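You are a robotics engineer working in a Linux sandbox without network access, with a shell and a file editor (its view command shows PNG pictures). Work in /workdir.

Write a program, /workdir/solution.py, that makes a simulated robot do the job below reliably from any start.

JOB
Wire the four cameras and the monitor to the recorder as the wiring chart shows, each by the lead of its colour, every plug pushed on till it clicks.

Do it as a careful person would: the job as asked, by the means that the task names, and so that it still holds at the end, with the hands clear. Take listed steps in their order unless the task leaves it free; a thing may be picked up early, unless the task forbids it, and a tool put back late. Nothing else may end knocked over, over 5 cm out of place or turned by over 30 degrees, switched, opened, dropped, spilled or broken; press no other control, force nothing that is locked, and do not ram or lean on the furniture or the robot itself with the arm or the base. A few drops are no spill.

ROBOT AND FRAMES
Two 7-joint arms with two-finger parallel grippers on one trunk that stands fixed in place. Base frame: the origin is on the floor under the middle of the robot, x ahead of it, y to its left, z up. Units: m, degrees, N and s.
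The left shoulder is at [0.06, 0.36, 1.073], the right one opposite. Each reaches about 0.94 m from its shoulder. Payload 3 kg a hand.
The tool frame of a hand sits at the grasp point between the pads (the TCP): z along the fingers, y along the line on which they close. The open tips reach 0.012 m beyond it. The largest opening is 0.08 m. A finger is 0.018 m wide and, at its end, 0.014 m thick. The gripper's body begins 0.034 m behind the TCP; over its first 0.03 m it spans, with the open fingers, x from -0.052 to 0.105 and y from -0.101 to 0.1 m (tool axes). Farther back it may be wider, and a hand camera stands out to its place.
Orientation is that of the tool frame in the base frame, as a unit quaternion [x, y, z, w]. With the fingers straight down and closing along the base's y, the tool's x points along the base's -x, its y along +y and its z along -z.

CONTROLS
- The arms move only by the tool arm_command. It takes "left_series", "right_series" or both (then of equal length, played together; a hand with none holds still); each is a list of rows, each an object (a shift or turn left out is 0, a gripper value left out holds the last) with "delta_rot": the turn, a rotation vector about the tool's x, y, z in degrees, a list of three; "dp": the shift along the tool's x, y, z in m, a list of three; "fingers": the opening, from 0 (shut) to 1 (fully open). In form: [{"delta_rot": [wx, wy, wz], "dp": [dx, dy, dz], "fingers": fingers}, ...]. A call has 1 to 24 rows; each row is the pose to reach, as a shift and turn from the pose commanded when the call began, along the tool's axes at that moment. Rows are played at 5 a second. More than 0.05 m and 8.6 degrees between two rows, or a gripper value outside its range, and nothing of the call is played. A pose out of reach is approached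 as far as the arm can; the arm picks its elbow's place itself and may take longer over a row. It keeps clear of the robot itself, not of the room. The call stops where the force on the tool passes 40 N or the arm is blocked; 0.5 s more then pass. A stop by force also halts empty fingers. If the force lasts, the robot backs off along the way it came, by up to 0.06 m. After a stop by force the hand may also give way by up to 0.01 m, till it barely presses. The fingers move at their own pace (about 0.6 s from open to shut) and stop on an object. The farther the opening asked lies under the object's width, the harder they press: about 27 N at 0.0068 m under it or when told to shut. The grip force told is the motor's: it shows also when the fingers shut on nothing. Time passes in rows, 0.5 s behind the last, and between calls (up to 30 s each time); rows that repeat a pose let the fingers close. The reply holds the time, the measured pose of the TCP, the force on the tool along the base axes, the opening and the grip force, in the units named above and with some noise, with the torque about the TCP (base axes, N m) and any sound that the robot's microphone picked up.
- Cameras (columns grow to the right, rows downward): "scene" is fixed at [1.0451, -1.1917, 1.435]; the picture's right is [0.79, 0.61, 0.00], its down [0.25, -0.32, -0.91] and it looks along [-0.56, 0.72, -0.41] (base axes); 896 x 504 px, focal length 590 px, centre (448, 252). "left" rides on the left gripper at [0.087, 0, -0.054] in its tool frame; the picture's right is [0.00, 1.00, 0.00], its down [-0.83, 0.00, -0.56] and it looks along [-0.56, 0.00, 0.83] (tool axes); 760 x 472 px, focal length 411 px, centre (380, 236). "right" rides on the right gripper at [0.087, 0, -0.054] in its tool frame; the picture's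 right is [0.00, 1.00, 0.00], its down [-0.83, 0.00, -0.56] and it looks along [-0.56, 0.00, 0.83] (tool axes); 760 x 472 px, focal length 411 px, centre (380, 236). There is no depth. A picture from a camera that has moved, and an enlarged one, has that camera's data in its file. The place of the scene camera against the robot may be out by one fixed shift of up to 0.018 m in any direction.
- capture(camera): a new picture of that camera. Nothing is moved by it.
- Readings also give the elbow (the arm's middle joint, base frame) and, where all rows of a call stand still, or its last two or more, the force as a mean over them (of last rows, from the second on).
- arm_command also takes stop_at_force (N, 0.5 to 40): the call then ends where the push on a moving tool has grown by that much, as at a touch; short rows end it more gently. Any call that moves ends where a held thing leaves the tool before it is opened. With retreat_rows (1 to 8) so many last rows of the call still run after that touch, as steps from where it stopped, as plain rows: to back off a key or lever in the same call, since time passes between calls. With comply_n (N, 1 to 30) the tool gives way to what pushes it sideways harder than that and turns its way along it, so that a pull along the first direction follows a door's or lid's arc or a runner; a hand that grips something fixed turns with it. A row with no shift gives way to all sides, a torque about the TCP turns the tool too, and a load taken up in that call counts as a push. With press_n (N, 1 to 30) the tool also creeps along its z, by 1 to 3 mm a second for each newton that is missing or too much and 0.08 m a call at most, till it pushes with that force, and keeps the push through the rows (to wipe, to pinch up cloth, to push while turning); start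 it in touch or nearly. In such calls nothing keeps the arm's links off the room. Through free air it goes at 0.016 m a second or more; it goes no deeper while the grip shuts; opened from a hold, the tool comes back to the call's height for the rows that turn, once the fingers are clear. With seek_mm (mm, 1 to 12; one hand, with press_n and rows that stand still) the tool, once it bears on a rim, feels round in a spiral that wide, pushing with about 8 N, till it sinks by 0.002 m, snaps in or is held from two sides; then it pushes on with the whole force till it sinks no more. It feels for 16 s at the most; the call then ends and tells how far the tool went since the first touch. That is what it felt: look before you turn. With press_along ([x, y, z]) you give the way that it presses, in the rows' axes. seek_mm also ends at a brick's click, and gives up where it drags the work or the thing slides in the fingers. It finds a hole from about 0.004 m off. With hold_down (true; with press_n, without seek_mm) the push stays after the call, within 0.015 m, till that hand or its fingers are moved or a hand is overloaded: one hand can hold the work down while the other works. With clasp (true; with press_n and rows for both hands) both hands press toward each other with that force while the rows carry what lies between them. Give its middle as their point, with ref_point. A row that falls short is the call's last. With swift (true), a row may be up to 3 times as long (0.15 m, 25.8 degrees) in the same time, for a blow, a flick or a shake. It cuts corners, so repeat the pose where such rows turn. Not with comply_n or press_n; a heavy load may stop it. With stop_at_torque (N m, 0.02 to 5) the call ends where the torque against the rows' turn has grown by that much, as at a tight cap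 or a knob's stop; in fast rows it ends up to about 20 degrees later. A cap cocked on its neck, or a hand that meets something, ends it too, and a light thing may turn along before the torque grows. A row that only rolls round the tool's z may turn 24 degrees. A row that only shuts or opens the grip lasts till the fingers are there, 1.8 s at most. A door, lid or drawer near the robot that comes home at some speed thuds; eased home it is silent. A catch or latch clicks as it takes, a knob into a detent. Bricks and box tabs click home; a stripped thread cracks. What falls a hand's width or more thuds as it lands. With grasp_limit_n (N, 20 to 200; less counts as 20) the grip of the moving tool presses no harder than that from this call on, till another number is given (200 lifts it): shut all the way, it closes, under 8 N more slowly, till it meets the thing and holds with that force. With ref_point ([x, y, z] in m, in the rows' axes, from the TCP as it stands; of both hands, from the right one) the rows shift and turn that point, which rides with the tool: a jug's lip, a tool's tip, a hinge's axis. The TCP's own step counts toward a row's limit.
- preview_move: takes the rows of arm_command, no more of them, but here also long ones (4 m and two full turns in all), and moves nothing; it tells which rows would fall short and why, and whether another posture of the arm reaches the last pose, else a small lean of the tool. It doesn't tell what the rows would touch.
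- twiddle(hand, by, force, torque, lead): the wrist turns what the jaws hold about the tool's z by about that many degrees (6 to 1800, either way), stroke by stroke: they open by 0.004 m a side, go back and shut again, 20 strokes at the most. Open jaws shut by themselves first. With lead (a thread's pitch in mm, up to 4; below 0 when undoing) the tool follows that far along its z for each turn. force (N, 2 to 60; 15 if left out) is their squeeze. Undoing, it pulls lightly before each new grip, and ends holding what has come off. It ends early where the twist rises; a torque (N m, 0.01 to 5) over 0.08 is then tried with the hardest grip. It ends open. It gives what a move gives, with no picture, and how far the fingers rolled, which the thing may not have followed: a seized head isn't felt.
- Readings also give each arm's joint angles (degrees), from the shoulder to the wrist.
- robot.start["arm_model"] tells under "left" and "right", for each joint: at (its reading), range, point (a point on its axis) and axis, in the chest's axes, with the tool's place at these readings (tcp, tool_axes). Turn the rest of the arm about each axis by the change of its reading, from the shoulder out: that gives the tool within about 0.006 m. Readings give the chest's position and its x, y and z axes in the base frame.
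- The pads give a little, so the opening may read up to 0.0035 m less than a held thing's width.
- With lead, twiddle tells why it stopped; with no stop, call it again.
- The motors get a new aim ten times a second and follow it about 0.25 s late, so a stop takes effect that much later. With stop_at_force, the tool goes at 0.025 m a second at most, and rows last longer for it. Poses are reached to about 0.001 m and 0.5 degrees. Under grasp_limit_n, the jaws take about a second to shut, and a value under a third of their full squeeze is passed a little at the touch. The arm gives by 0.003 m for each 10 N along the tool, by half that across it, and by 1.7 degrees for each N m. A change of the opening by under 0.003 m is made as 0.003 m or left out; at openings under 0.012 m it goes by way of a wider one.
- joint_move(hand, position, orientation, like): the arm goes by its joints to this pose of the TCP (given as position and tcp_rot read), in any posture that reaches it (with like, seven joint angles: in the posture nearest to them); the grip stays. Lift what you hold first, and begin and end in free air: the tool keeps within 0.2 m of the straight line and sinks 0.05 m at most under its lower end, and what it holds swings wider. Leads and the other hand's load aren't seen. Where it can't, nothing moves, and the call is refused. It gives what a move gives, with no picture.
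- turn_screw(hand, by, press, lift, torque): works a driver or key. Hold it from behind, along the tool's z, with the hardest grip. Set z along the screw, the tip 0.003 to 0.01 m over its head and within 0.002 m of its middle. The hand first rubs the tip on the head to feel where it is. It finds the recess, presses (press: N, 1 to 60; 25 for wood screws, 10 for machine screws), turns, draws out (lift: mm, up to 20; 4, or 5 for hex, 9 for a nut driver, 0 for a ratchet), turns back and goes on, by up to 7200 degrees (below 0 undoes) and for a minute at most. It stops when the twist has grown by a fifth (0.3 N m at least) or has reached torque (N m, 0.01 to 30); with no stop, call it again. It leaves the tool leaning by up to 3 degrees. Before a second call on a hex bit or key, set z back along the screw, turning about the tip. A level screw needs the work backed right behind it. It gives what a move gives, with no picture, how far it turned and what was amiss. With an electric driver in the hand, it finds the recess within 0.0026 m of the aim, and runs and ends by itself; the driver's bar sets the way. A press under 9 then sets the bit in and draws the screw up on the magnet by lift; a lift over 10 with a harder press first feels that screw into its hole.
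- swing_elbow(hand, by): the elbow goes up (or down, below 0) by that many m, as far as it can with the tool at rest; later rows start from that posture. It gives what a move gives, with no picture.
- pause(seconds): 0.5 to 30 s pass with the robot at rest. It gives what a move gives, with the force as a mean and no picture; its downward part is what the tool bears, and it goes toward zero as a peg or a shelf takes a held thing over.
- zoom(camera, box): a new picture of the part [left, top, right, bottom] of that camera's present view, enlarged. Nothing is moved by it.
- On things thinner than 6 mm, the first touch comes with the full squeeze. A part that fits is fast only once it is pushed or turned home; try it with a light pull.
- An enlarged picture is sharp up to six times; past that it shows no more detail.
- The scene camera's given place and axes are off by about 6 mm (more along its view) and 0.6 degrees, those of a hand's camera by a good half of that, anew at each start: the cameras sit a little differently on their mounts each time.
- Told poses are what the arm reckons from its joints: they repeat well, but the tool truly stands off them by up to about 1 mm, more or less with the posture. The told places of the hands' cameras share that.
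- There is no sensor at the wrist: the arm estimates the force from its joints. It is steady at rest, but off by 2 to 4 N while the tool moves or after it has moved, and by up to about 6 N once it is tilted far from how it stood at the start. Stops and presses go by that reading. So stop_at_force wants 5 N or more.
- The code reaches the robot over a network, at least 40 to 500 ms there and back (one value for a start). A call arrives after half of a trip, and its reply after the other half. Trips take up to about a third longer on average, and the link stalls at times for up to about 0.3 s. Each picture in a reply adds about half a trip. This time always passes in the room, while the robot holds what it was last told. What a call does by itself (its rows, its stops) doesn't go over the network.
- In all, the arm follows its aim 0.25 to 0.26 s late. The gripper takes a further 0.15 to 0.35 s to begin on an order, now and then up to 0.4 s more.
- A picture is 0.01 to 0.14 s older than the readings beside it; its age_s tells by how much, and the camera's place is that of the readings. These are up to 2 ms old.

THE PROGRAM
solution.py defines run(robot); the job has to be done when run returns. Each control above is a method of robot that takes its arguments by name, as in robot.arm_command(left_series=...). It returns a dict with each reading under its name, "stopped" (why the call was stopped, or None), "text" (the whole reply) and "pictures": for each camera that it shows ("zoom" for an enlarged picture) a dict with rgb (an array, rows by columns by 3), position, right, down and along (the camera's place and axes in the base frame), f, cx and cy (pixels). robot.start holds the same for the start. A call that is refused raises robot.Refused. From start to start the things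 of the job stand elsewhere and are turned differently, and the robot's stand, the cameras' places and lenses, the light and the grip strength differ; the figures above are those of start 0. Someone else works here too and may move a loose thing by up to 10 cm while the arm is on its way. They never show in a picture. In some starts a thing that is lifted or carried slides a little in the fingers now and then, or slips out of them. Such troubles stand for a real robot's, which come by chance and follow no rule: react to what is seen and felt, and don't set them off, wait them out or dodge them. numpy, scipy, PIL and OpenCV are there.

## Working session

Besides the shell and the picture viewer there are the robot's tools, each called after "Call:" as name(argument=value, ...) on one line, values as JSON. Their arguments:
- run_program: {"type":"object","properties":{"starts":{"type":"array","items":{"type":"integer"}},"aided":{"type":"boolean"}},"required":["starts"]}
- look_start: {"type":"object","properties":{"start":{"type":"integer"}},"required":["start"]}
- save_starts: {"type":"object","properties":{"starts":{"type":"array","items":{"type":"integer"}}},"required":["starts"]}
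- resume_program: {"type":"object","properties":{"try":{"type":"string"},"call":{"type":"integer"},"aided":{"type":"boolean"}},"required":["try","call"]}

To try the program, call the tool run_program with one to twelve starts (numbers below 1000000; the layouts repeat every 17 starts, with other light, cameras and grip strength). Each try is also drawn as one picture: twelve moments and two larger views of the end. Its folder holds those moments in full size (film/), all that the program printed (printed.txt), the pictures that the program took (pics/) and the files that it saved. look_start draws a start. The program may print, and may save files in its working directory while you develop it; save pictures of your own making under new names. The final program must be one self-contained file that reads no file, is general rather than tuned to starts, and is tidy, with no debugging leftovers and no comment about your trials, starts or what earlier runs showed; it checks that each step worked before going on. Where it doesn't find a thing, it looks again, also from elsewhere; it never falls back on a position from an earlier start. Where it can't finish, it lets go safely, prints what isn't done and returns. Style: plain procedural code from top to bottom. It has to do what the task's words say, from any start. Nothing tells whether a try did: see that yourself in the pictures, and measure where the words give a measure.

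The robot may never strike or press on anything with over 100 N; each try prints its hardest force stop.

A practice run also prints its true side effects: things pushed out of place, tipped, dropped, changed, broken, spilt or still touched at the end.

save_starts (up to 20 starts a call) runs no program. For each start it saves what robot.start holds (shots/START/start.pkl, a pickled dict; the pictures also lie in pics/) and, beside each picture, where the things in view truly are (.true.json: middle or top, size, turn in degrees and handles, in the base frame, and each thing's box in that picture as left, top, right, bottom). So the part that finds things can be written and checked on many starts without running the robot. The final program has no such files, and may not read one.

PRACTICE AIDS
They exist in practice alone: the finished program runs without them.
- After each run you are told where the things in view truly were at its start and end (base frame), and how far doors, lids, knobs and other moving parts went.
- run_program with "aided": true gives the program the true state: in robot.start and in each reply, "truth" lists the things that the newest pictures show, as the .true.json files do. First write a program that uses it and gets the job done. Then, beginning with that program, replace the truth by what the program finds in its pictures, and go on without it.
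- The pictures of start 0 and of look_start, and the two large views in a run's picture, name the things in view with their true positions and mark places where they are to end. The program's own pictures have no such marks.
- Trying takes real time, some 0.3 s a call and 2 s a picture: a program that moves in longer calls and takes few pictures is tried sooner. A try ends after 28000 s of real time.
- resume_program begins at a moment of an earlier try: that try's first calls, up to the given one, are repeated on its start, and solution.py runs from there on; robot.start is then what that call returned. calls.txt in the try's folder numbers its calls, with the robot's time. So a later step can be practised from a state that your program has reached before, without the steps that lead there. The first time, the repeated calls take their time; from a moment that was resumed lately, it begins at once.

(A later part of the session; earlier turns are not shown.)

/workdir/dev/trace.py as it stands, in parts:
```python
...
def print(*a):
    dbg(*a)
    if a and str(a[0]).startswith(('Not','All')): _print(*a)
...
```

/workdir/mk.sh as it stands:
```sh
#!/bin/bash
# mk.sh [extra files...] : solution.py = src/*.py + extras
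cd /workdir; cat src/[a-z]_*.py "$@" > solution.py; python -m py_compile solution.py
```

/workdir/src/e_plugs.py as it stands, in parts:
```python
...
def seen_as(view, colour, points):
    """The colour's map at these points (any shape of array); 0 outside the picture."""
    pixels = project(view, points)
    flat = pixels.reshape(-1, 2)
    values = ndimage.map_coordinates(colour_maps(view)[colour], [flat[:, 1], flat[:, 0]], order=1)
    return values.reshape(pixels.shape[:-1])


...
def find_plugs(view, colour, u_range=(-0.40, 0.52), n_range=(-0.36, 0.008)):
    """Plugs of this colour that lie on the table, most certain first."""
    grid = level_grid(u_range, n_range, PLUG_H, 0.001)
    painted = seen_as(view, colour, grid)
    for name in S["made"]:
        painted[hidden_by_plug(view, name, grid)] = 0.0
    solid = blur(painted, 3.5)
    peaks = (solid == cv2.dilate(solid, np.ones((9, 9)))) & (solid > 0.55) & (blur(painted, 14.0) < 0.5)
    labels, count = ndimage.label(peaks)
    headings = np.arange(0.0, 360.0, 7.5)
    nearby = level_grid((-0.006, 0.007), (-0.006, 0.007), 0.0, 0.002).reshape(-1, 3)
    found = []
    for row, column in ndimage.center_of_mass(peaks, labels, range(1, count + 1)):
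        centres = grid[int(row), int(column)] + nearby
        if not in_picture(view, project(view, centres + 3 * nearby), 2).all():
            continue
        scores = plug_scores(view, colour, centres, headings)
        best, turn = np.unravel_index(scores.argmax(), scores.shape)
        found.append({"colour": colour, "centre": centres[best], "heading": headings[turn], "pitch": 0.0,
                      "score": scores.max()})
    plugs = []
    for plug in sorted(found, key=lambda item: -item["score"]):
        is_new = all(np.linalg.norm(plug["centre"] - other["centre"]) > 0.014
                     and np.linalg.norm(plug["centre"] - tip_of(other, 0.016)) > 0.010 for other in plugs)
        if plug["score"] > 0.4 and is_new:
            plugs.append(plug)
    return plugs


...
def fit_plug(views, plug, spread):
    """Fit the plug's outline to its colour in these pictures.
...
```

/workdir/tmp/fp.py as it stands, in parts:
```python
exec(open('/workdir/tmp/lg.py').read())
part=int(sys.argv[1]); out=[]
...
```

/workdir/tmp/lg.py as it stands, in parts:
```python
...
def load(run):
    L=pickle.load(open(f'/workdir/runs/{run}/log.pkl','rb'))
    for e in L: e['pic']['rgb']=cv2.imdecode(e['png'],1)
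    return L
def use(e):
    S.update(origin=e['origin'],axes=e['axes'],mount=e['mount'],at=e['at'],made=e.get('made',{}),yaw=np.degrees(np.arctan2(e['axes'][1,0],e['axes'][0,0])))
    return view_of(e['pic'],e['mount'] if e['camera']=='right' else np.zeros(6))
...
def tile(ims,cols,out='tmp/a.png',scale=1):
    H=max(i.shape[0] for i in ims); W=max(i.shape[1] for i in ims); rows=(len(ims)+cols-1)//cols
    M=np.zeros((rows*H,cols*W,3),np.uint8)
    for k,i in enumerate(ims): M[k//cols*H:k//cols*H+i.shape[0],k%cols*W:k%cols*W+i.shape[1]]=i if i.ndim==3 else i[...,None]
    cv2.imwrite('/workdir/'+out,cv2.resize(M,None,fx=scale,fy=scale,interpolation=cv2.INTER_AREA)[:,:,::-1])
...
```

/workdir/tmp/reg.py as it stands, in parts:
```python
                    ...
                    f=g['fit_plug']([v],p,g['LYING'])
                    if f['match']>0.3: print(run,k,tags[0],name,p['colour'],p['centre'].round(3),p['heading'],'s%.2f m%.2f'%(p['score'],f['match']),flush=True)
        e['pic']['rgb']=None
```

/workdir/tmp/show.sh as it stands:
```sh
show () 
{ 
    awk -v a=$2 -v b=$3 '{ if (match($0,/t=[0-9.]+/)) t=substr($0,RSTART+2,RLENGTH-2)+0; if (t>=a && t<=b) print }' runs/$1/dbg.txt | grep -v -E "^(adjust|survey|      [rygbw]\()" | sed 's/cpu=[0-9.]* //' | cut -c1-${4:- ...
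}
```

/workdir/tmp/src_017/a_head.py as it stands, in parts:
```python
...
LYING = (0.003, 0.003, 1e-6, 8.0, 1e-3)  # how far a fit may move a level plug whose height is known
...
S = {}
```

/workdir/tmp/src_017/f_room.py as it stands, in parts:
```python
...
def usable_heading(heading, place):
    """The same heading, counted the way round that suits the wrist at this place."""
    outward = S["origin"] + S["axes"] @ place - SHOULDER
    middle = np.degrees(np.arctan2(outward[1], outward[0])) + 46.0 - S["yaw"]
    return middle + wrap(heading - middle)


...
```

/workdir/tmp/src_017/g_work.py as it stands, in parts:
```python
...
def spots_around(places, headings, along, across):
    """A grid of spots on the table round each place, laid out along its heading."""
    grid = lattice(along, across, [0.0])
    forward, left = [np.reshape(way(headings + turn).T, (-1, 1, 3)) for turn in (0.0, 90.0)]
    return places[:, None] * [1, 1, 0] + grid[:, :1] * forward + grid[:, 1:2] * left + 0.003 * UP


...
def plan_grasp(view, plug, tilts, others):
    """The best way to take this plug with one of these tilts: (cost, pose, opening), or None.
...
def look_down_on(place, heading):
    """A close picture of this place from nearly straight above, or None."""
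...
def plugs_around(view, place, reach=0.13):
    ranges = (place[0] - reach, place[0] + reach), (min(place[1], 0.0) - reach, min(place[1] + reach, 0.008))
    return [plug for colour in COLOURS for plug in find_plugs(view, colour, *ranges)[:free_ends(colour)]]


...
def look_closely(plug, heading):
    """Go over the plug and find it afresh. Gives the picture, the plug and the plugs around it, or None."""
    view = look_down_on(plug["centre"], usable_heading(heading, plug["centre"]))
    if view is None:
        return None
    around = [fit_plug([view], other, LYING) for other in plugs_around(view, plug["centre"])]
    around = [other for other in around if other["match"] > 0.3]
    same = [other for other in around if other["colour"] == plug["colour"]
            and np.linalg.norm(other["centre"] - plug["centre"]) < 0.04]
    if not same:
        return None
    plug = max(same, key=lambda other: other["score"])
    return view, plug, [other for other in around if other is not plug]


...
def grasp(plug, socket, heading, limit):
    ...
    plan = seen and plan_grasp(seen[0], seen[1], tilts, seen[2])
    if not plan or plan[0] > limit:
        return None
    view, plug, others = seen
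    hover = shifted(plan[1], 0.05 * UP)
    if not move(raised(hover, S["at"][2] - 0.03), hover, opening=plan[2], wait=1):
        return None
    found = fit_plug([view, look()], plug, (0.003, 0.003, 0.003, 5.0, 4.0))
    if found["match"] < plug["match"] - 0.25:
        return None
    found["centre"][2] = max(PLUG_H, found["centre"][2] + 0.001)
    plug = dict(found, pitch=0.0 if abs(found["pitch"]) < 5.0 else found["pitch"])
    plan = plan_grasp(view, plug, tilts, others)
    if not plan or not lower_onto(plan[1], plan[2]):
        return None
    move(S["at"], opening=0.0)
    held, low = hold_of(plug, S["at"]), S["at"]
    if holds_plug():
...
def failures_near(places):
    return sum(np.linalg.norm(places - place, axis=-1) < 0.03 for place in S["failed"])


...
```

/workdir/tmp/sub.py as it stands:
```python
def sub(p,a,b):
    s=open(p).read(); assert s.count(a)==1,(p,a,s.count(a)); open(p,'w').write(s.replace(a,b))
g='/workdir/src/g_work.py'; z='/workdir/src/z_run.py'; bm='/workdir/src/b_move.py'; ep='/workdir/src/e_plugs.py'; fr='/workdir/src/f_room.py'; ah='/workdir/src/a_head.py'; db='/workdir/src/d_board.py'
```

View /workdir/tmp/a.png

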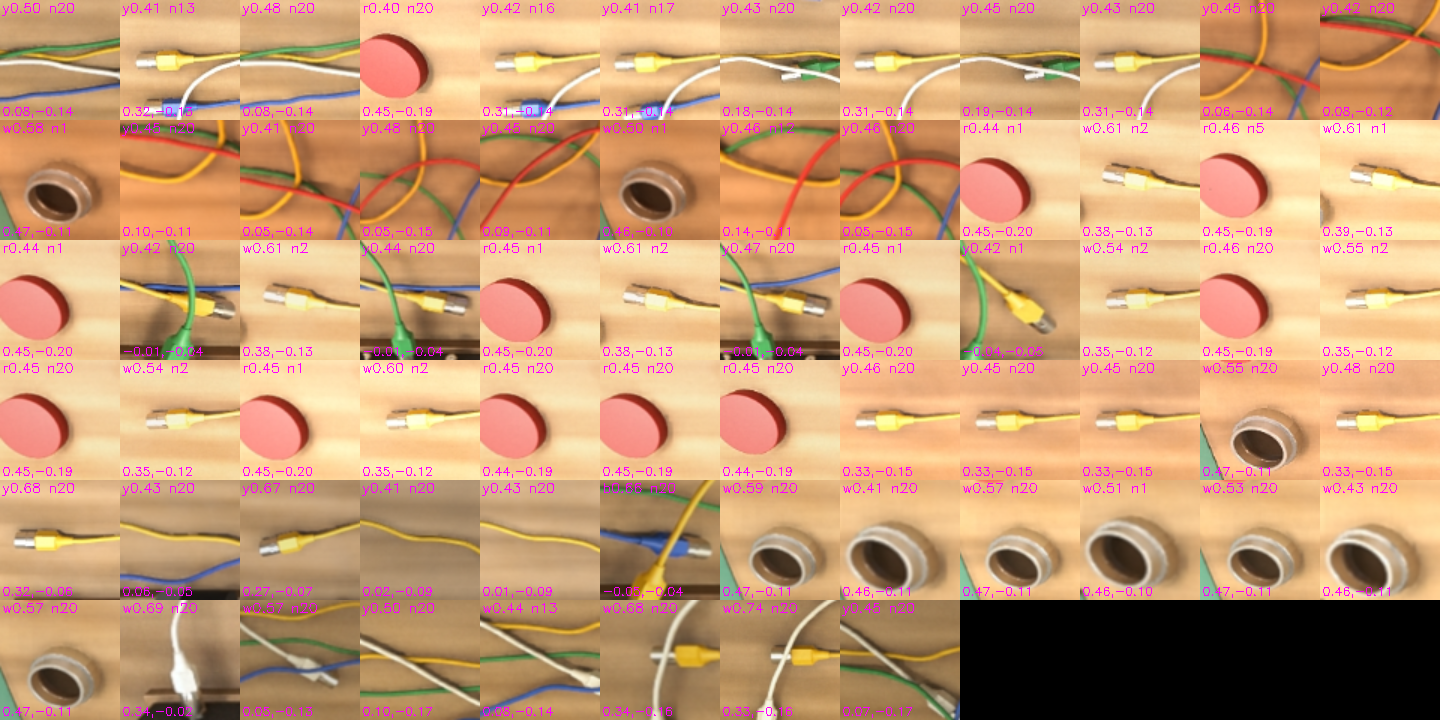

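```bash
cd /workdir && cat > tmp/fp2.py <<'E'
exec(open('/workdir/tmp/lg.py').read())
np.set_printoptions(suppress=True,linewidth=200,precision=3)
X=pickle.load(open('tmp/fp0.pkl','rb'))+pickle.load(open('tmp/fp1.pkl','rb'))
Y=[x for x in X if x['tag']=='survey' and x['rank']<x['free'] and (x['real'] is False or (x['real'] is None and x['p']['score']<0.76))]
Z=sorted([x for x in X if x['tag']!='survey' and x['rank']<x['free'] and x['real'] is not False and x['p']['score']<0.93 and x['col']!='white' and abs(x['px'][0]-380)<120],key=lambda x:x['p']['score'])
ims=[]
for x in Z[:24]:
    im=cv2.resize(x['crop'],(120,120)); cv2.putText(im,f"{x['col'][0]}{x['p']['score']:.2f} n{x['n']}",(2,12),0,0.45,(255,0,255),1); cv2.putText(im,f"{x['run'][-3:]} #{x['k']}",(2,115),0,0.4,(255,0,255),1); ims.append(im)
ims+= [np.zeros((120,120,3),np.uint8)]*(24-len(ims))
for run in sorted({x['run'] for x in Y}):
    L=pickle.load(open(f'/workdir/runs/{run}/log.pkl','rb'))
    for x in Y:
        if x['run']!=run: continue
        e=L[x['k']]; e['pic']['rgb']=cv2.imdecode(e['png'],1); v=use(e); S.pop('others',None)
        f=fit_plug([v],x['p'],LYING)
        if f['match']>0.45:
            g=plan_grasp(v,f,{6.:0,10.:0,14.:0,18.:0,21.:0},[])
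            print(run,x['k'],x['col'],f['centre'][:2],'s%.2f m%.2f'%(f['score'],f['match']),x['real'],'sides',np.round(x['sides'],2),'thin %.2f'%x['thin'],'plan',g and round(g[0],1))
            im=cv2.resize(x['crop'],(120,120)); cv2.putText(im,f"{x['col'][0]}{x['p']['score']:.2f} m{f['match']:.2f}",(2,12),0,0.45,(255,0,255),1); cv2.putText(im,f"{x['run'][-3:]} #{x['k']}",(2,115),0,0.4,(255,0,255),1); ims.append(im)
tile(ims,12)
E
python tmp/fp2.py
```

```text
014_start27 49 white [ 0.339 -0.007] s0.69 m0.89 False sides [0.8  0.89] thin 0.16 plan None
014_start39 25 yellow [-0.021 -0.039] s0.42 m0.45 False sides [0.95 0.98] thin 0.00 plan None
014_start39 37 yellow [-0.039 -0.053] s0.42 m0.53 False sides [0.96 1.  ] thin 0.00 plan None
017_start104 21 white [0.481 0.018] s0.73 m0.86 None sides [0.01 0.  ] thin 0.48 plan None
017_start104 28 white [0.48  0.018] s0.74 m0.87 None sides [0.   0.01] thin 0.49 plan None
017_start104 35 white [0.481 0.019] s0.70 m0.85 None sides [0.01 0.  ] thin 0.51 plan None
017_start104 42 green [ 0.23  -0.001] s0.42 m0.62 None sides [0.69 0.85] thin 0.50 plan None
017_start104 42 white [0.48  0.019] s0.69 m0.86 None sides [0.01 0.01] thin 0.47 plan None
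017_start104 49 white [0.482 0.019] s0.71 m0.88 None sides [0.01 0.02] thin 0.49 plan None
017_start104 53 white [0.484 0.02 ] s0.69 m0.85 None sides [0.09 0.  ] thin 0.51 plan None
017_start104 57 white [0.48  0.019] s0.69 m0.84 None sides [0.   0.01] thin 0.49 plan None
017_start104 61 white [0.481 0.017] s0.73 m0.88 None sides [0.01 0.01] thin 0.48 plan None
017_start104 65 white [0.482 0.018] s0.71 m0.85 None sides [0.01 0.  ] thin 0.50 plan None
017_start104 72 white [0.484 0.018] s0.74 m0.87 None sides [0.1  0.01] thin 0.51 plan None
017_start104 73 red [-0.069  0.001] s0.43 m0.66 None sides [0.74 0.56] thin 0.50 plan None
017_start104 79 white [0.482 0.019] s0.72 m0.87 None sides [0.01 0.02] thin 0.51 plan None
017_start107 18 green [0.23 0.  ] s0.41 m0.59 None sides [0.63 0.83] thin 0.51 plan None
017_start107 42 yellow [ 0.34  -0.127] s0.58 m0.49 None sides [1. 1.] thin 0.00 plan 0.0
017_start107 43 yellow [-0.056 -0.048] s0.75 m0.71 None sides [1.   0.96] thin 0.00 plan None
017_start109 23 yellow [ 0.354 -0.164] s0.74 m0.60 None sides [0.98 1.  ] thin 0.00 plan 0.0
017_start109 32 yellow [-0.062 -0.136] s0.68 m0.61 None sides [0.97 1.  ] thin 0.00 plan 9.0
017_start110 10 yellow [ 0.325 -0.137] s0.65 m0.53 None sides [1. 1.] thin 0.00 plan 0.0
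017_start110 22 yellow [ 0.325 -0.138] s0.71 m0.59 None sides [1. 1.] thin 0.00 plan 0.0
017_start110 29 yellow [ 0.326 -0.137] s0.66 m0.56 None sides [1. 1.] thin 0.00 plan 0.0
017_start110 42 yellow [ 0.325 -0.138] s0.62 m0.46 None sides [1. 1.] thin 0.00 plan 0.0
017_start110 47 yellow [ 0.325 -0.138] s0.69 m0.59 None sides [0.99 1.  ] thin 0.00 plan 0.0
```

View /workdir/tmp/a.png

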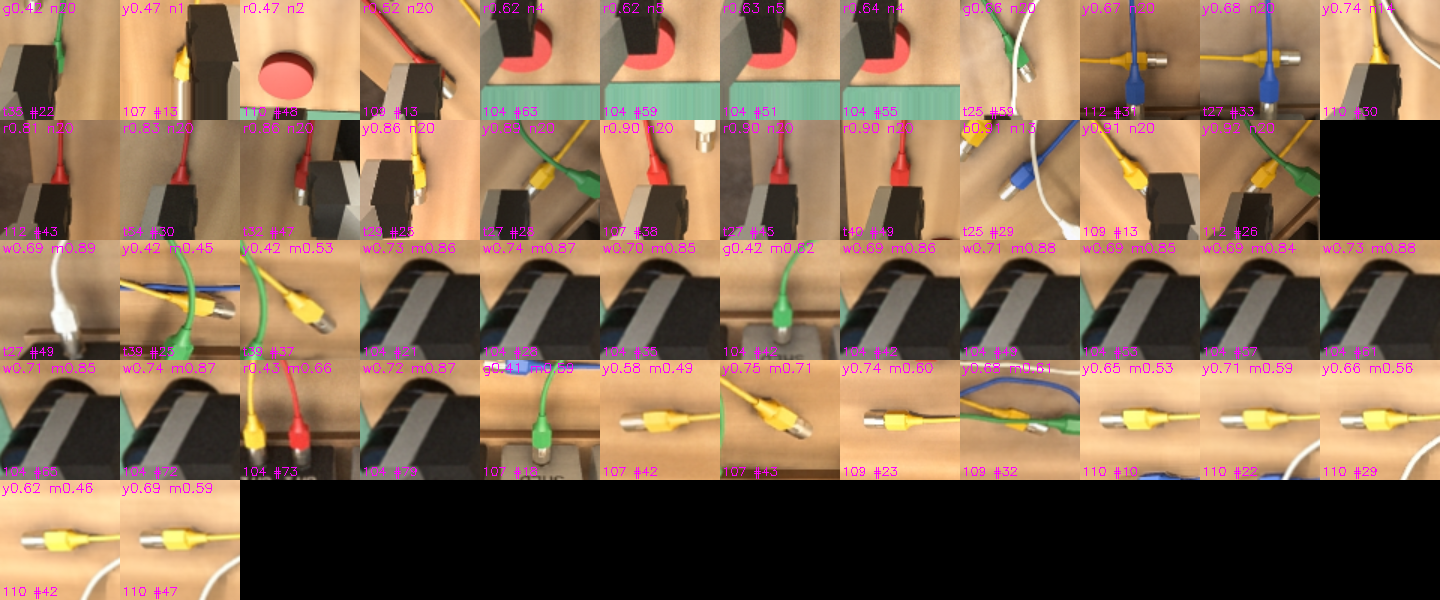

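```bash
cd /workdir && python - <<'E'
exec(open('tmp/sub.py').read())
sub(ep,'''        if plug["score"] > 0.4 and is_new:
''','''        beside = spots_around(plug["centre"][None], plug["heading"], np.arange(-0.04, 0.02, 0.003), [-0.017, 0.017])
        if plug["score"] > 0.4 and is_new and seen_as(view, "wood", beside).mean() > 0.15:
''')
sub(g,'''    """Go over the plug and find it afresh. Gives the picture, the plug and the plugs around it, or None."""
    view = look_down_on(plug["centre"], usable_heading(heading, plug["centre"]))
    if view is None:
        return None
    around = [fit_plug([view], other, LYING) for other in plugs_around(view, plug["centre"])]
    around = [other for other in around if other["match"] > 0.3]
    same = [other for other in around if other["colour"] == plug["colour"]
            and np.linalg.norm(other["centre"] - plug["centre"]) < 0.04]
    if not same:
        return None
    plug = max(same, key=lambda other: other["score"])
    return view, plug, [other for other in around if other is not plug]
''','''    """Find the plug afresh from above, if need be from other sides: (picture, plug, the plugs around it), or None."""
    for turn in (0.0, 50.0, -50.0):
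        view = look_down_on(plug["centre"], usable_heading(heading + turn, plug["centre"]))
        around = [fit_plug([view], other, LYING) for other in plugs_around(view, plug["centre"])] if view else []
        around = [other for other in around if other["match"] > 0.3]
        same = [other for other in around if other["colour"] == plug["colour"]
                and np.linalg.norm(other["centre"] - plug["centre"]) < 0.04]
        if same:
            found = max(same, key=lambda other: other["score"])
            return view, found, [other for other in around if other is not found]
    return None
''')
sub(g,'''    if found["match"] < plug["match"] - 0.25:
''','''    if found["match"] < plug["match"] - 0.25 - 0.1 * failures_near(plug["centre"]):
''')
E
./mk.sh dev/log.py dev/trace.py; . tmp/show.sh; show 017_start108 62 72 250;echo; show 017_start108 125 150 250; echo; show 017_start109 222 234 250; echo;  show 017_start111 108 150 250
```

```text
look_closely t=62 pic13: blue[-0.2386 -0.1052 0.0080] hd197 p0 s1.00 m0.82
    plan 0.0 [-0.2355 -0.1042 0.0149 197.2 10.0 0.0] turn 0 open 0.027
    fit2 blue[-0.2391 -0.1052 0.0058] hd197 p1 s1.00 m0.84
    plan 0.1 [-0.2360 -0.1043 0.0149 197.2 10.0 0.0] turn 0 open 0.027
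    mv t=68.2 ok=True goal[-0.2360 -0.1043 0.0149 197.2 10.0 0.0] meas[-0.2361 -0.1051 0.0149 197.1 10.1 -0.2] F=[1.8, -1.1, 0.1] w=0.0266  
    mv t=69.2 ok=True goal[-0.2360 -0.1043 0.0149 197.2 10.0 0.0] meas[-0.2360 -0.1051 0.0147 197.1 10.1 -0.2] F=[1.8, -1.4, 0.0] w=0.0164  
    mv t=70.5 ok=False goal[-0.2264 -0.1013 0.0649 197.2 10.0 0.0] meas[-0.2264 -0.1025 0.0646 197.1 10.0 -0.2] F=[1.2, 0.1, -0.3] w=0.0 stopped in row 3 (right hand): the held thing left the tool; the commanded pose is now the measured one [25.7, 60
grasp t=72 pic14: None

    mv t=126.5 ok=True goal[0.1682 -0.0517 0.0153 61.9 14.0 0.0] meas[0.1677 -0.0518 0.0155 62.3 14.2 0.3] F=[0.7, 0.4, 2.4] w=0.0206  
grasp t=128 pic22: None
choose_step t=132 pic23: =========== take blue(0.173,-0.046)>CH 4:-10.2 hd35 
      alt unplug blue(-0.150,-0.015)>YARD LAY:-6.0 take green(-0.263,-0.141)>SHED LAY:16.4 take green(-0.263,-0.141)>CH 3 LAY:17.9 take yellow(0.289,-0.164)>DOOR LAY:18.5
look_closely t=138 pic24: blue[0.1729 -0.0457 0.0080] hd35 p0 s1.00 m0.83
    plan 1.8 [0.1707 -0.0480 0.0149 65.2 10.0 0.0] turn 30 open 0.038
    fit2 blue[0.1729 -0.0454 0.0071] hd35 p0 s1.00 m0.80
    plan 1.8 [0.1708 -0.0476 0.0150 65.3 10.0 0.0] turn 30 open 0.038
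    mv t=144.6 ok=True goal[0.1708 -0.0476 0.0150 65.3 10.0 0.0] meas[0.1706 -0.0475 0.0143 65.0 10.3 -0.2] F=[-0.4, -0.7, 1.0] w=0.0381  
    mv t=145.8 ok=True goal[0.1708 -0.0476 0.0150 65.3 10.0 0.0] meas[0.1705 -0.0474 0.0143 65.0 10.3 -0.2] F=[-0.5, -0.8, 0.9] w=0.0164  
grasp t=147 pic26: [-0.0017 0.0000 0.0073 10.0]

    mv t=225.3 ok=True goal[-0.1489 -0.1345 0.1397 187.0 -10.0 0.0] meas[-0.1489 -0.1325 0.1391 186.7 -9.9 -0.2] F=[-0.9, -1.0, -1.4] w=0.0267 head pan, tilt: [-6.9, 49.2] 
look_closely t=225 pic30: green[-0.1150 -0.1331 0.0080] hd186 p0 s1.00 m0.91
    plan 5.8 [-0.1121 -0.1328 0.0171 185.7 6.0 0.0] turn 0 open 0.027
    mv t=227.8 ok=True goal[-0.1121 -0.1328 0.0671 185.7 6.0 0.0] meas[-0.1132 -0.1309 0.0666 185.5 6.0 -0.4] F=[0.0, -0.7, -1.1] w=0.0267 head pan, tilt: [-6.9, 49.2] 
    fit2 green[-0.1146 -0.1328 0.0115] hd185 p1 s1.00 m0.85
    plan 6.2 [-0.1119 -0.1326 0.0188 185.3 6.0 0.0] turn 0 open 0.027
    mv t=229.3 ok=True goal[-0.1119 -0.1326 0.0348 185.3 6.0 0.0] meas[-0.1124 -0.1306 0.0345 184.9 6.1 -0.3] F=[-0.8, 0.6, -1.2] w=0.0267 head pan, tilt: [-6.9, 49.2] 
    mv t=230.3 ok=True goal[-0.1119 -0.1326 0.0348 185.3 6.0 0.0] meas[-0.1113 -0.1324 0.0342 185.4 5.8 0.1] F=[0.1, -0.5, -0.5] w=0.0267 head pan, tilt: [-6.9, 49.2] 
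    mv t=231.7 ok=True goal[-0.1119 -0.1326 0.0188 185.3 6.0 0.0] meas[-0.1119 -0.1325 0.0191 185.4 5.8 0.3] F=[-0.1, -0.4, -0.4] w=0.0267 head pan, tilt: [-6.9, 49.2] 
    mv t=232.6 ok=True goal[-0.1119 -0.1326 0.0188 185.3 6.0 0.0] meas[-0.1115 -0.1326 0.0188 185.4 5.8 0.3] F=[0.3, 0.0, -0.7] w=0.0157 head pan, tilt: [-6.9, 49.2] 
    mv t=233.9 ok=False goal[-0.1019 -0.1316 0.0688 185.3 6.0 0.0] meas[-0.1018 -0.1318 0.0686 185.4 5.8 0.3] F=[-0.6, 0.4, -1.9] w=0.0 head pan, tilt: [-6.9, 49.2] | stopped in row 3 (right hand): the held thing left the tool; the commanded pose is 

    mv t=111.7 ok=True goal[0.0787 -0.1741 0.0171 -4.8 6.0 0.0] meas[0.0788 -0.1743 0.0177 -4.9 5.8 -0.1] F=[-1.2, -0.5, 1.2] w=0.0267  
    mv t=112.9 ok=True goal[0.0787 -0.1741 0.0171 -4.8 6.0 0.0] meas[0.0787 -0.1742 0.0176 -4.9 5.8 -0.1] F=[-1.1, -0.4, 1.1] w=0.0158  
grasp t=114 pic18: [-0.0059 0.0000 0.0097 6.0]
fit_held_plug t=119 pic19: [-0.0069 0.0007 0.0107 8.0] m0.65
    mv t=131.6 ok=False goal[-0.0363 -0.0403 0.0432 90.0 8.0 0.0] meas[-0.0375 -0.0234 0.0528 89.9 8.0 0.1] F=[-0.6, -1.4, 1.6] w=0.0 the right tool went since the first touch: [0.0042, 0.0054, 0.0097] | stopped in row 3 (right hand): the held thing 
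push_on t=134 pic19: False
put_down t=137 pic19: done
choose_step t=140 pic20: =========== take yellow(-0.040,-0.010)>CH 2:-14.1 hd94 
      alt unplug yellow(-0.230,-0.015)>DOOR LAY:-6.0 push blue(-0.185,-0.053)>None:9.6 take green(-0.135,-0.123)>CH 3 LAY:10.4 take green(-0.135,-0.123)>SHED LAY:10.5
look_closely t=146 pic21: yellow[-0.0365 -0.0133 0.0080] hd93 p0 s1.00 m0.99
    plan 0.8 [-0.0362 -0.0183 0.0159 92.7 21.0 0.0] turn 0 open 0.027
    fit2 yellow[-0.0363 -0.0157 0.0184] hd93 p2 s1.00 m0.89
    plan 0.0 [-0.0362 -0.0189 0.0263 92.6 10.0 0.0] turn 0 open 0.027
```

Call:
run_program(starts=[104,113,114,115,116,117,118,119])

```text
start 104: the program ran to its end; ended at 685 s after 274 calls; force stops 0; side effects: none; picture: runs/018_start104/film.png
truly, at the start (base frame, m): yellow patch lead middle [0.689, -0.138, 0.745]; yellow patch plug middle [0.659, 0.066, 0.748], turned -90.0 degrees; yellow patch plug middle [0.781, -0.321, 0.748], turned 34.0 degrees; blue patch lead middle [0.736, -0.081, 0.743]; blue patch plug middle [0.614, 0.09, 0.748], turned 21.0 degrees; blue patch plug middle [0.851, -0.256, 0.748], turned 16.0 degrees; red patch lead middle [0.551, -0.164, 0.743]; red patch plug middle [0.402, -0.016, 0.748], turned 36.0 degrees; red patch plug middle [0.7, -0.312, 0.748], turned 36.0 degrees; green patch lead middle [0.643, 0.004, 0.743]; green patch plug middle [0.508, 0.165, 0.748], turned 37.0 degrees; green patch plug middle [0.789, -0.145, 0.748], turned 44.0 degrees; white patch lead middle [0.624, -0.089, 0.743]; white patch plug middle [0.465, 0.048, 0.748], turned 17.0 degrees; white patch plug middle [0.783, -0.226, 0.748], turned 17.0 degrees; wiring chart middle [0.868, 0.272, 0.873], turned -38.0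 degrees
truly, at the end (base frame, m): yellow patch lead middle [0.51, 0.077, 0.754]; yellow patch plug middle [0.647, 0.084, 0.774], turned 160.0 degrees; yellow patch plug middle [0.511, 0.221, 0.775], turned 78.0 degrees; blue patch lead middle [0.561, 0.023, 0.756]; blue patch plug middle [0.7, 0.031, 0.774], turned 138.0 degrees; blue patch plug middle [0.567, 0.164, 0.774], turned -1.0 degrees; red patch lead middle [0.63, -0.04, 0.76]; red patch plug middle [0.621, 0.11, 0.774], turned -165.0 degrees; red patch plug middle [0.779, -0.048, 0.772], turned 144.0 degrees; green patch lead middle [0.687, -0.093, 0.759]; green patch plug middle [0.673, 0.058, 0.776], turned -45.0 degrees; green patch plug middle [0.836, -0.105, 0.775], turned -5.0 degrees; white patch lead middle [0.748, -0.149, 0.755]; white patch plug middle [0.726, 0.006, 0.774], turned -46.0 degrees; white patch plug middle [0.901, -0.17, 0.773], turned 143.0 degrees
All ten plugs are home.

start 113: the program ran to its end; ended at 790 s after 376 calls; force stops 0; side effects: none; picture: runs/018_start113/film.png
truly, at the start (base frame, m): yellow patch lead middle [0.711, -0.074, 0.744]; yellow patch plug middle [0.6, 0.099, 0.748], turned 52.0 degrees; yellow patch plug middle [0.798, -0.263, 0.748], turned 9.0 degrees; blue patch lead middle [0.672, 0.048, 0.743]; blue patch plug middle [0.519, 0.191, 0.748], turned 15.0 degrees; blue patch plug middle [0.825, -0.096, 0.748], turned 28.0 degrees; red patch lead middle [0.532, -0.138, 0.743]; red patch plug middle [0.385, 0.012, 0.748], turned 35.0 degrees; red patch plug middle [0.678, -0.289, 0.748], turned 35.0 degrees; green patch lead middle [0.663, -0.021, 0.743]; green patch plug middle [0.515, 0.128, 0.748],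 turned 30.0 degrees; green patch plug middle [0.811, -0.169, 0.748], turned 38.0 degrees; white patch lead middle [0.575, -0.08, 0.743]; white patch plug middle [0.43, 0.071, 0.748], turned 37.0 degrees; white patch plug middle [0.722, -0.231, 0.748], turned 37.0 degrees; wiring chart middle [0.959, 0.207, 0.873], turned -46.0 degrees
truly, at the end (base frame, m): yellow patch lead middle [0.508, 0.079, 0.756]; yellow patch plug middle [0.511, 0.221, 0.775], turned -172.0 degrees; yellow patch plug middle [0.647, 0.084, 0.775], turned -38.0 degrees; blue patch lead middle [0.56, 0.025, 0.757]; blue patch plug middle [0.567, 0.164, 0.775], turned -176.0 degrees; blue patch plug middle [0.7, 0.032, 0.775], turned -41.0 degrees; red patch lead middle [0.63, -0.04, 0.762]; red patch plug middle [0.621, 0.11, 0.774], turned 138.0 degrees; red patch plug middle [0.779, -0.048, 0.773], turned -152.0 degrees; green patch lead middle [0.683, -0.089, 0.756]; green patch plug middle [0.673, 0.058, 0.775], turned -47.0 degrees; green patch plug middle [0.836, -0.105, 0.774], turned -43.0 degrees; white patch lead middle [0.747, -0.149, 0.758]; white patch plug middle [0.726, 0.006, 0.775], turned -115.0 degrees; white patch plug middle [0.901, -0.17, 0.774], turned 130.0 degrees
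All ten plugs are home.

start 114: the program ran to its end; ended at 520 s after 266 calls; force stops 0; side effects: none; picture: runs/018_start114/film.png
truly, at the start (base frame, m): yellow patch lead middle [0.63, -0.107, 0.743]; yellow patch plug middle [0.475, 0.035, 0.748], turned 35.0 degrees; yellow patch plug middle [0.785, -0.249, 0.748], turned 36.0 degrees; blue patch lead middle [0.577, 0.084, 0.743]; blue patch plug middle [0.407, 0.208, 0.748], turned 40.0 degrees; blue patch plug middle [0.746, -0.041, 0.748], turned 41.0 degrees; red patch lead middle [0.524, -0.12, 0.743]; red patch plug middle [0.373, 0.025, 0.748], turned 36.0 degrees; red patch plug middle [0.675, -0.266, 0.748], turned 36.0 degrees; green patch lead middle [0.544, 0.018, 0.743]; green patch plug middle [0.393, 0.164, 0.748], turned 38.0 degrees; green patch plug middle [0.696, -0.127, 0.748], turned 38.0 degrees; white patch lead middle [0.465, -0.01, 0.743]; white patch plug middle [0.318, 0.139, 0.748], turned 36.0 degrees; white patch plug middle [0.613, -0.16, 0.748], turned 36.0 degrees
truly, at the end (base frame, m): yellow patch lead middle [0.471, 0.114, 0.755]; yellow patch plug middle [0.612, 0.12, 0.774], turned 137.0 degrees; yellow patch plug middle [0.475, 0.256, 0.774], turned 48.0 degrees; blue patch lead middle [0.524, 0.061, 0.755]; blue patch plug middle [0.532, 0.199, 0.774], turned 139.0 degrees; blue patch plug middle [0.664, 0.067, 0.774], turned 118.0 degrees; red patch lead middle [0.594, -0.002, 0.761]; red patch plug middle [0.586, 0.146, 0.774], turned -52.0 degrees; red patch plug middle [0.744, -0.013, 0.775], turned 29.0 degrees; green patch lead middle [0.652, -0.056, 0.755]; green patch plug middle [0.801, -0.069, 0.773], turned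 -29.0 degrees; green patch plug middle [0.638, 0.093, 0.774], turned 135.0 degrees; white patch lead middle [0.713, -0.114, 0.756]; white patch plug middle [0.69, 0.041, 0.775], turned -158.0 degrees; white patch plug middle [0.866, -0.134, 0.774], turned 140.0 degrees
All ten plugs are home.

start 115: the program ran to its end; ended at 635 s after 294 calls; force stops 0; side effects: none; picture: runs/018_start115/film.png
truly, at the start (base frame, m): yellow patch lead middle [0.637, -0.127, 0.743]; yellow patch plug middle [0.484, 0.016, 0.748], turned 35.0 degrees; yellow patch plug middle [0.79, -0.271, 0.748], turned 36.0 degrees; blue patch lead middle [0.751, -0.074, 0.743]; blue patch plug middle [0.584, 0.052, 0.748], turned 22.0 degrees; blue patch plug middle [0.919, -0.2, 0.748], turned 30.0 degrees; red patch lead middle [0.528, -0.133, 0.743]; red patch plug middle [0.376, 0.012, 0.748], turned 37.0 degrees; red patch plug middle [0.68, -0.278, 0.748], turned 37.0 degrees; green patch lead middle [0.61, -0.039, 0.743]; green patch plug middle [0.488, 0.13, 0.748], turned 23.0 degrees; green patch plug middle [0.753, -0.189, 0.748], turned 18.0 degrees; white patch lead middle [0.62, -0.034, 0.744]; white patch plug middle [0.451, 0.088, 0.748], turned 36.0 degrees; white patch plug middle [0.8, -0.142, 0.748], turned 51.0 degrees; wiring chart middle [0.882, 0.226, 0.873], turned -44.0 degrees
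truly, at the end (base frame, m): yellow patch lead middle [0.506, 0.08, 0.755]; yellow patch plug middle [0.647, 0.084, 0.774], turned 136.0 degrees; yellow patch plug middle [0.511, 0.221, 0.774], turned 176.0 degrees; blue patch lead middle [0.563, 0.022, 0.754]; blue patch plug middle [0.567, 0.164, 0.773], turned 108.0 degrees; blue patch plug middle [0.699, 0.032, 0.774], turned -44.0 degrees; red patch lead middle [0.628, -0.036, 0.762]; red patch plug middle [0.621, 0.111, 0.773], turned 11.0 degrees; red patch plug middle [0.779, -0.048, 0.775], turned 130.0 degrees; green patch lead middle [0.687, -0.093, 0.756]; green patch plug middle [0.836, -0.105, 0.774], turned -36.0 degrees; green patch plug middle [0.673, 0.058, 0.775], turned 132.0 degrees; white patch lead middle [0.751, -0.147, 0.755]; white patch plug middle [0.901, -0.17, 0.774], turned -43.0 degrees; white patch plug middle [0.725, 0.006, 0.775], turned 115.0 degrees
All ten plugs are home.

start 116: the program ran to its end; ended at 662 s after 278 calls; force stops 0; side effects: none; picture: runs/018_start116/film.png
truly, at the start (base frame, m): yellow patch lead middle [0.598, -0.018, 0.743]; yellow patch plug middle [0.453, 0.133, 0.748], turned 31.0 degrees; yellow patch plug middle [0.743, -0.17, 0.748], turned 32.0 degrees; blue patch lead middle [0.61, 0.15, 0.743]; blue patch plug middle [0.448, 0.282, 0.748], turned 1.0 degrees; blue patch plug middle [0.77, 0.014, 0.748], turned 7.0 degrees; red patch lead middle [0.557, -0.072, 0.743]; red patch plug middle [0.405, 0.072, 0.748], turned 36.0 degrees; red patch plug middle [0.708, -0.218, 0.748], turned 36.0 degrees; green patch lead middle [0.674, 0.069, 0.744]; green patch plug middle [0.559, 0.243, 0.748], turned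 -17.0 degrees; green patch plug middle [0.803, -0.096, 0.748], turned 7.0 degrees; white patch lead middle [0.482, 0.019, 0.743]; white patch plug middle [0.318, 0.151, 0.748], turned 42.0 degrees; white patch plug middle [0.645, -0.113, 0.748], turned 43.0 degrees
truly, at the end (base frame, m): yellow patch lead middle [0.473, 0.183, 0.754]; yellow patch plug middle [0.612, 0.19, 0.774], turned 137.0 degrees; yellow patch plug middle [0.475, 0.327, 0.774], turned 158.0 degrees; blue patch lead middle [0.527, 0.13, 0.755]; blue patch plug middle [0.532, 0.27, 0.774], turned -94.0 degrees; blue patch plug middle [0.664, 0.138, 0.773], turned 140.0 degrees; red patch lead middle [0.596, 0.067, 0.76]; red patch plug middle [0.586, 0.216, 0.774], turned 156.0 degrees; red patch plug middle [0.745, 0.057, 0.774], turned 142.0 degrees; green patch lead middle [0.65, 0.017, 0.755]; green patch plug middle [0.637, 0.164, 0.775], turned -102.0 degrees; green patch plug middle [0.801, 0.001, 0.774], turned 118.0 degrees; white patch lead middle [0.713, -0.043, 0.754]; white patch plug middle [0.69, 0.112, 0.773], turned -42.0 degrees; white patch plug middle [0.866, -0.064, 0.774], turned 126.0 degrees
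All ten plugs are home.

start 117: the program ran to its end; ended at 534 s after 259 calls; force stops 0; side effects: none; picture: runs/018_start117/film.png
truly, at the start (base frame, m): yellow patch lead middle [0.638, -0.123, 0.743]; yellow patch plug middle [0.486, 0.023, 0.748], turned 35.0 degrees; yellow patch plug middle [0.789, -0.269, 0.748], turned 35.0 degrees; blue patch lead middle [0.711, -0.088, 0.743]; blue patch plug middle [0.619, 0.096, 0.748], turned -2.0 degrees; blue patch plug middle [0.845, -0.248, 0.748], turned 28.0 degrees; red patch lead middle [0.551, -0.163, 0.743]; red patch plug middle [0.401, -0.016, 0.748], turned 37.0 degrees; red patch plug middle [0.7, -0.31, 0.748], turned 37.0 degrees; green patch lead middle [0.593, -0.005, 0.743]; green patch plug middle [0.462, 0.159, 0.748], turned 29.0 degrees; green patch plug middle [0.73, -0.164, 0.748], turned 35.0 degrees; white patch lead middle [0.512, -0.058, 0.743]; white patch plug middle [0.357, 0.084, 0.748], turned 41.0 degrees; white patch plug middle [0.667, -0.199, 0.748], turned 41.0 degrees; wiring chart middle [0.917, 0.232, 0.873], turned -47.0 degrees
truly, at the end (base frame, m): yellow patch lead middle [0.637, -0.125, 0.743]; yellow patch plug middle [0.494, 0.028, 0.748], turned 10.0 degrees; yellow patch plug middle [0.789, -0.269, 0.748], turned 31.0 degrees; blue patch lead middle [0.557, 0.025, 0.759]; blue patch plug middle [0.699, 0.032, 0.774], turned -67.0 degrees; blue patch plug middle [0.567, 0.164, 0.773], turned -179.0 degrees; red patch lead middle [0.63, -0.039, 0.761]; red patch plug middle [0.621, 0.11, 0.775], turned -68.0 degrees; red patch plug middle [0.78, -0.048, 0.774], turned -17.0 degrees; green patch lead middle [0.687, -0.093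, 0.756]; green patch plug middle [0.673, 0.058, 0.774], turned -49.0 degrees; green patch plug middle [0.836, -0.105, 0.774], turned -27.0 degrees; white patch lead middle [0.752, -0.149, 0.755]; white patch plug middle [0.901, -0.17, 0.775], turned -51.0 degrees; white patch plug middle [0.726, 0.006, 0.774], turned 133.0 degrees
Not done: no plug is home on DOOR, CH 2.

start 118: the program ran to its end; ended at 551 s after 260 calls; force stops 0; side effects: none; picture: runs/018_start118/film.png
truly, at the start (base frame, m): yellow patch lead middle [0.623, -0.132, 0.743]; yellow patch plug middle [0.484, 0.026, 0.748], turned 28.0 degrees; yellow patch plug middle [0.761, -0.29, 0.748], turned 29.0 degrees; blue patch lead middle [0.725, -0.06, 0.743]; blue patch plug middle [0.566, 0.077, 0.748], turned 36.0 degrees; blue patch plug middle [0.884, -0.197, 0.748], turned 37.0 degrees; red patch lead middle [0.546, -0.146, 0.743]; red patch plug middle [0.397, 0.002, 0.748], turned 35.0 degrees; red patch plug middle [0.695, -0.295, 0.748], turned 35.0 degrees; green patch lead middle [0.681, -0.117, 0.743]; green patch plug middle [0.536, 0.036, 0.748], turned 35.0 degrees; green patch plug middle [0.826, -0.269, 0.748], turned 35.0 degrees; white patch lead middle [0.549, -0.066, 0.743]; white patch plug middle [0.411, 0.093, 0.748], turned 32.0 degrees; white patch plug middle [0.687, -0.224, 0.748], turned 33.0 degrees; wiring chart middle [0.907, 0.215, 0.873], turned -41.0 degrees
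truly, at the end (base frame, m): yellow patch lead middle [0.509, 0.077, 0.755]; yellow patch plug middle [0.647, 0.084, 0.774], turned 137.0 degrees; yellow patch plug middle [0.511, 0.221, 0.774], turned 40.0 degrees; blue patch lead middle [0.56, 0.025, 0.756]; blue patch plug middle [0.567, 0.164, 0.773], turned 131.0 degrees; blue patch plug middle [0.7, 0.032, 0.774], turned 13.0 degrees; red patch lead middle [0.631, -0.04, 0.762]; red patch plug middle [0.621, 0.11, 0.774], turned -82.0 degrees; red patch plug middle [0.779, -0.048, 0.775], turned 120.0 degrees; green patch lead middle [0.686, -0.093, 0.757]; green patch plug middle [0.673, 0.058, 0.774], turned -45.0 degrees; green patch plug middle [0.836, -0.105, 0.774], turned 2.0 degrees; white patch lead middle [0.75, -0.15, 0.755]; white patch plug middle [0.726, 0.006, 0.773], turned -42.0 degrees; white patch plug middle [0.901, -0.17, 0.774], turned 136.0 degrees
All ten plugs are home.

start 119: the program ran to its end; ended at 753 s after 340 calls; force stops 0; side effects: none; picture: runs/018_start119/film.png
truly, at the start (base frame, m): yellow patch lead middle [0.734, -0.061, 0.744]; yellow patch plug middle [0.614, 0.11, 0.748], turned -125.0 degrees; yellow patch plug middle [0.876, -0.214, 0.748], turned 31.0 degrees; blue patch lead middle [0.688, 0.026, 0.743]; blue patch plug middle [0.532, 0.156, 0.748], turned 17.0 degrees; blue patch plug middle [0.827, -0.118, 0.748], turned 5.0 degrees; red patch lead middle [0.608, -0.204, 0.743]; red patch plug middle [0.46, -0.055, 0.748], turned 35.0 degrees; red patch plug middle [0.755, -0.354, 0.748], turned 35.0 degrees; green patch lead middle [0.6, -0.062, 0.743]; green patch plug middle [0.451, 0.086, 0.748], turned 38.0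 degrees; green patch plug middle [0.749, -0.21, 0.748], turned 38.0 degrees; white patch lead middle [0.604, -0.137, 0.743]; white patch plug middle [0.459, 0.015, 0.748], turned 36.0 degrees; white patch plug middle [0.749, -0.289, 0.748], turned 36.0 degrees
truly, at the end (base frame, m): yellow patch lead middle [0.504, 0.081, 0.757]; yellow patch plug middle [0.511, 0.221, 0.774], turned -134.0 degrees; yellow patch plug middle [0.647, 0.084, 0.774], turned -44.0 degrees; blue patch lead middle [0.552, 0.031, 0.756]; blue patch plug middle [0.567, 0.164, 0.775], turned -49.0 degrees; blue patch plug middle [0.697, 0.034, 0.774], turned -52.0 degrees; red patch lead middle [0.629, -0.038, 0.759]; red patch plug middle [0.621, 0.11, 0.774], turned 70.0 degrees; red patch plug middle [0.779, -0.048, 0.773], turned -131.0 degrees; green patch lead middle [0.684, -0.092, 0.756]; green patch plug middle [0.673, 0.058, 0.773], turned -5.0 degrees; green patch plug middle [0.836, -0.105, 0.774], turned -30.0 degrees; white patch lead middle [0.747, -0.15, 0.757]; white patch plug middle [0.726, 0.006, 0.773], turned -12.0 degrees; white patch plug middle [0.901, -0.17, 0.774], turned 138.0 degrees
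All ten plugs are home.
```

```bash
cd /workdir && python tmp/sm.py 018 | cut -c1-900
```

```text
## 018_start104 layout 2
   [10]y(0.34,-0.21)>DOORL [15]y(0.10,-0.09)>CH 2 (c7.8 t0) [22]b(0.35,-0.11)>YARDL [29]b(0.15,-0.13)>CH 4 (c5.7 t0) [36]g(0.29,-0.07)>SHEDL [43]g(-0.12,-0.12)>CH 3 (c4.8 t-18) [50]w(0.28,-0.14)>MONITORL [55]w(-0.04,-0.13)>OUT [60]r(-0.14,-0.26)>CH 1 [65]r(0.23,-0.25)>GATE All ten plugs are home.
   seated n -0.0159..-0.0132 skew 2 minmatch 0.79
## 018_start113 layout 11
   [12]g(0.26,-0.08)>SHEDL [19]unplug g(0.23,-0.01)>SHEDL !heard pop@138 [24]g(-0.11,-0.08)>CH 3 !GRASP-FAIL(c16.3 t42) [28]push g(-0.11,-0.08) [32]unplug g(0.23,-0.01)>SHEDL !heard pop@256 [37]g(-0.12,-0.15)>CH 3 [44]push b(-0.20,-0.03) [48]b(-0.20,-0.09)>YARDL [55]b(0.17,-0.12)>CH 4 !mv@488:seek(d18) [63]y(-0.11,-0.09)>DOORL [68]y(0.10,-0.15)>CH 2 (c7.4 t0) [73]w(0.24,-0.18)>MONITOR [78]w(-0.00,-0.19)>OUT !mv@682:seek(d14) [84]r(0.25,-0.26)>GATE [89]r(-0.16,-0.25)>CH 1 All ten plugs are home.
   seated n -0.0153..-0.0133 skew 2 minmatch 0.7
## 018_start114 layout 12
   [10]b(-0.24,-0.10)>YARD [15]b(0.16,-0.03)>CH 4 !GRASP-FAIL(c2.9 t42) [18]b(0.16,-0.03)>CH 4 [25]g(-0.22,-0.14)>SHEDL [32]g(-0.11,-0.12)>CH 3 [39]y(0.34,-0.15)>DOORL [44]y(0.11,-0.08)>CH 2 [49]w(0.16,-0.21)>MONITOR [54]w(0.00,-0.21)>OUT [59]r(-0.14,-0.25)>CH 1 [64]r(0.23,-0.24)>GATE All ten plugs are home.
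   seated n -0.0155..-0.0139 skew 1 minmatch 0.71
## 018_start115 layout 13
   [10]b(-0.06,-0.08)>YARDL !GRASP-FAIL(c5.5 t-42) [13]w(-0.18,-0.15)>MONITORL [18]w(0.00,-0.14)>OUT (c7.5 t0) [23]b(-0.06,-0.08)>YARDL [28]unplug b(-0.15,-0.01)>YARDL !heard pop@254 [31]b(0.17,-0.13)>CH 4 [36]g(-0.19,-0.10)>SHEDL [41]g(-0.10,-0.12)>CH 3 [46]y(0.31,-0.17)>DOORL [51]y(0.10,-0.17)>CH 2 [56]r(-0.18,-0.26)>CH 1 [61]r(0.23,-0.25)>GATE All ten plugs are home.
   seated n -0.0157..-0.0137 skew 3 minmatch 0.78
## 018_start116 layout 14
   [10]g(0.30,-0.08)>SHEDL [15]push g(-0.09,-0.08) [17]g(-0.10,-0.12)>CH 3 [22]push b(-0.22,-0.07) [24]b(-0.21,-0.11)>YARDL [29]b(0.17,-0.13)>CH 4 (c5.0 t30) [34]y(0.31,-0.18)>DOORL [39]y(0.10,-0.08)>CH 2 [44]w(0.20,-0.20)>MONITORL [49]w(-0.04,-0.13)>OUT [54]r(-0.10,-0.24)>CH 1 [59]r(0.24,-0.23)>GATE All ten plugs are home.
   seated n -0.0151..-0.0135 skew 2 minmatch 0.7
## 018_start117 layout 15
   [12]b(0.34,-0.11)>YARDL [19]b(0.13,-0.11)>CH 4 (c7.5 t0) [26]g(0.20,-0.13)>SHEDL [33]g(-0.09,-0.10)>CH 3 [40]w(-0.24,-0.22)>MONITORL [47]w(-0.02,-0.10)>OUT [54]r(-0.14,-0.26)>CH 1 [61]r(0.23,-0.25)>GATE Not done: no plug is home on DOOR, CH 2.
   seated n -0.0151..-0.0135 skew 2 minmatch 0.73
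## 018_start118 layout 16
   [10]b(-0.09,-0.08)>YARD [15]b(0.17,-0.10)>CH 4 [20]g(0.34,-0.14)>SHEDL [25]g(-0.10,-0.08)>CH 3 [30]y(0.31,-0.20)>DOORL [35]y(0.12,-0.09)>CH 2 [40]w(0.21,-0.20)>MONITORL [45]w(-0.02,-0.13)>OUT !mv@426:seek(d19) !mv@439:seek(d27) [52]r(-0.15,-0.25)>CH 1 [57]r(0.23,-0.25)>GATE All ten plugs are home.
   seated n -0.0150..-0.0127 skew 2 minmatch 0.78
## 018_start119 layout 0
   [12]push b(-0.17,-0.05) [16]b(-0.16,-0.10)>YARDL [23]b(0.19,-0.12)>CH 4 [30]push y(-0.11,-0.02) [34]g(-0.18,-0.15)>CH 3L [41]g(0.29,-0.15)>SHED [48]push y(-0.13,-0.10) !heard pop@388 [52]b(-0.19,-0.18)>YARD [59]w(0.30,-0.21)>MONITOR [66]w(-0.01,-0.20)>OUT [73]y(-0.14,-0.18)>DOORL [78]y(0.08,-0.17)>CH 2 [83]r(-0.07,-0.25)>CH 1 [88]r(0.23,-0.24)>GATE All ten plugs are home.
   seated n -0.0157..-0.0134 skew 7 minmatch 0.8
```

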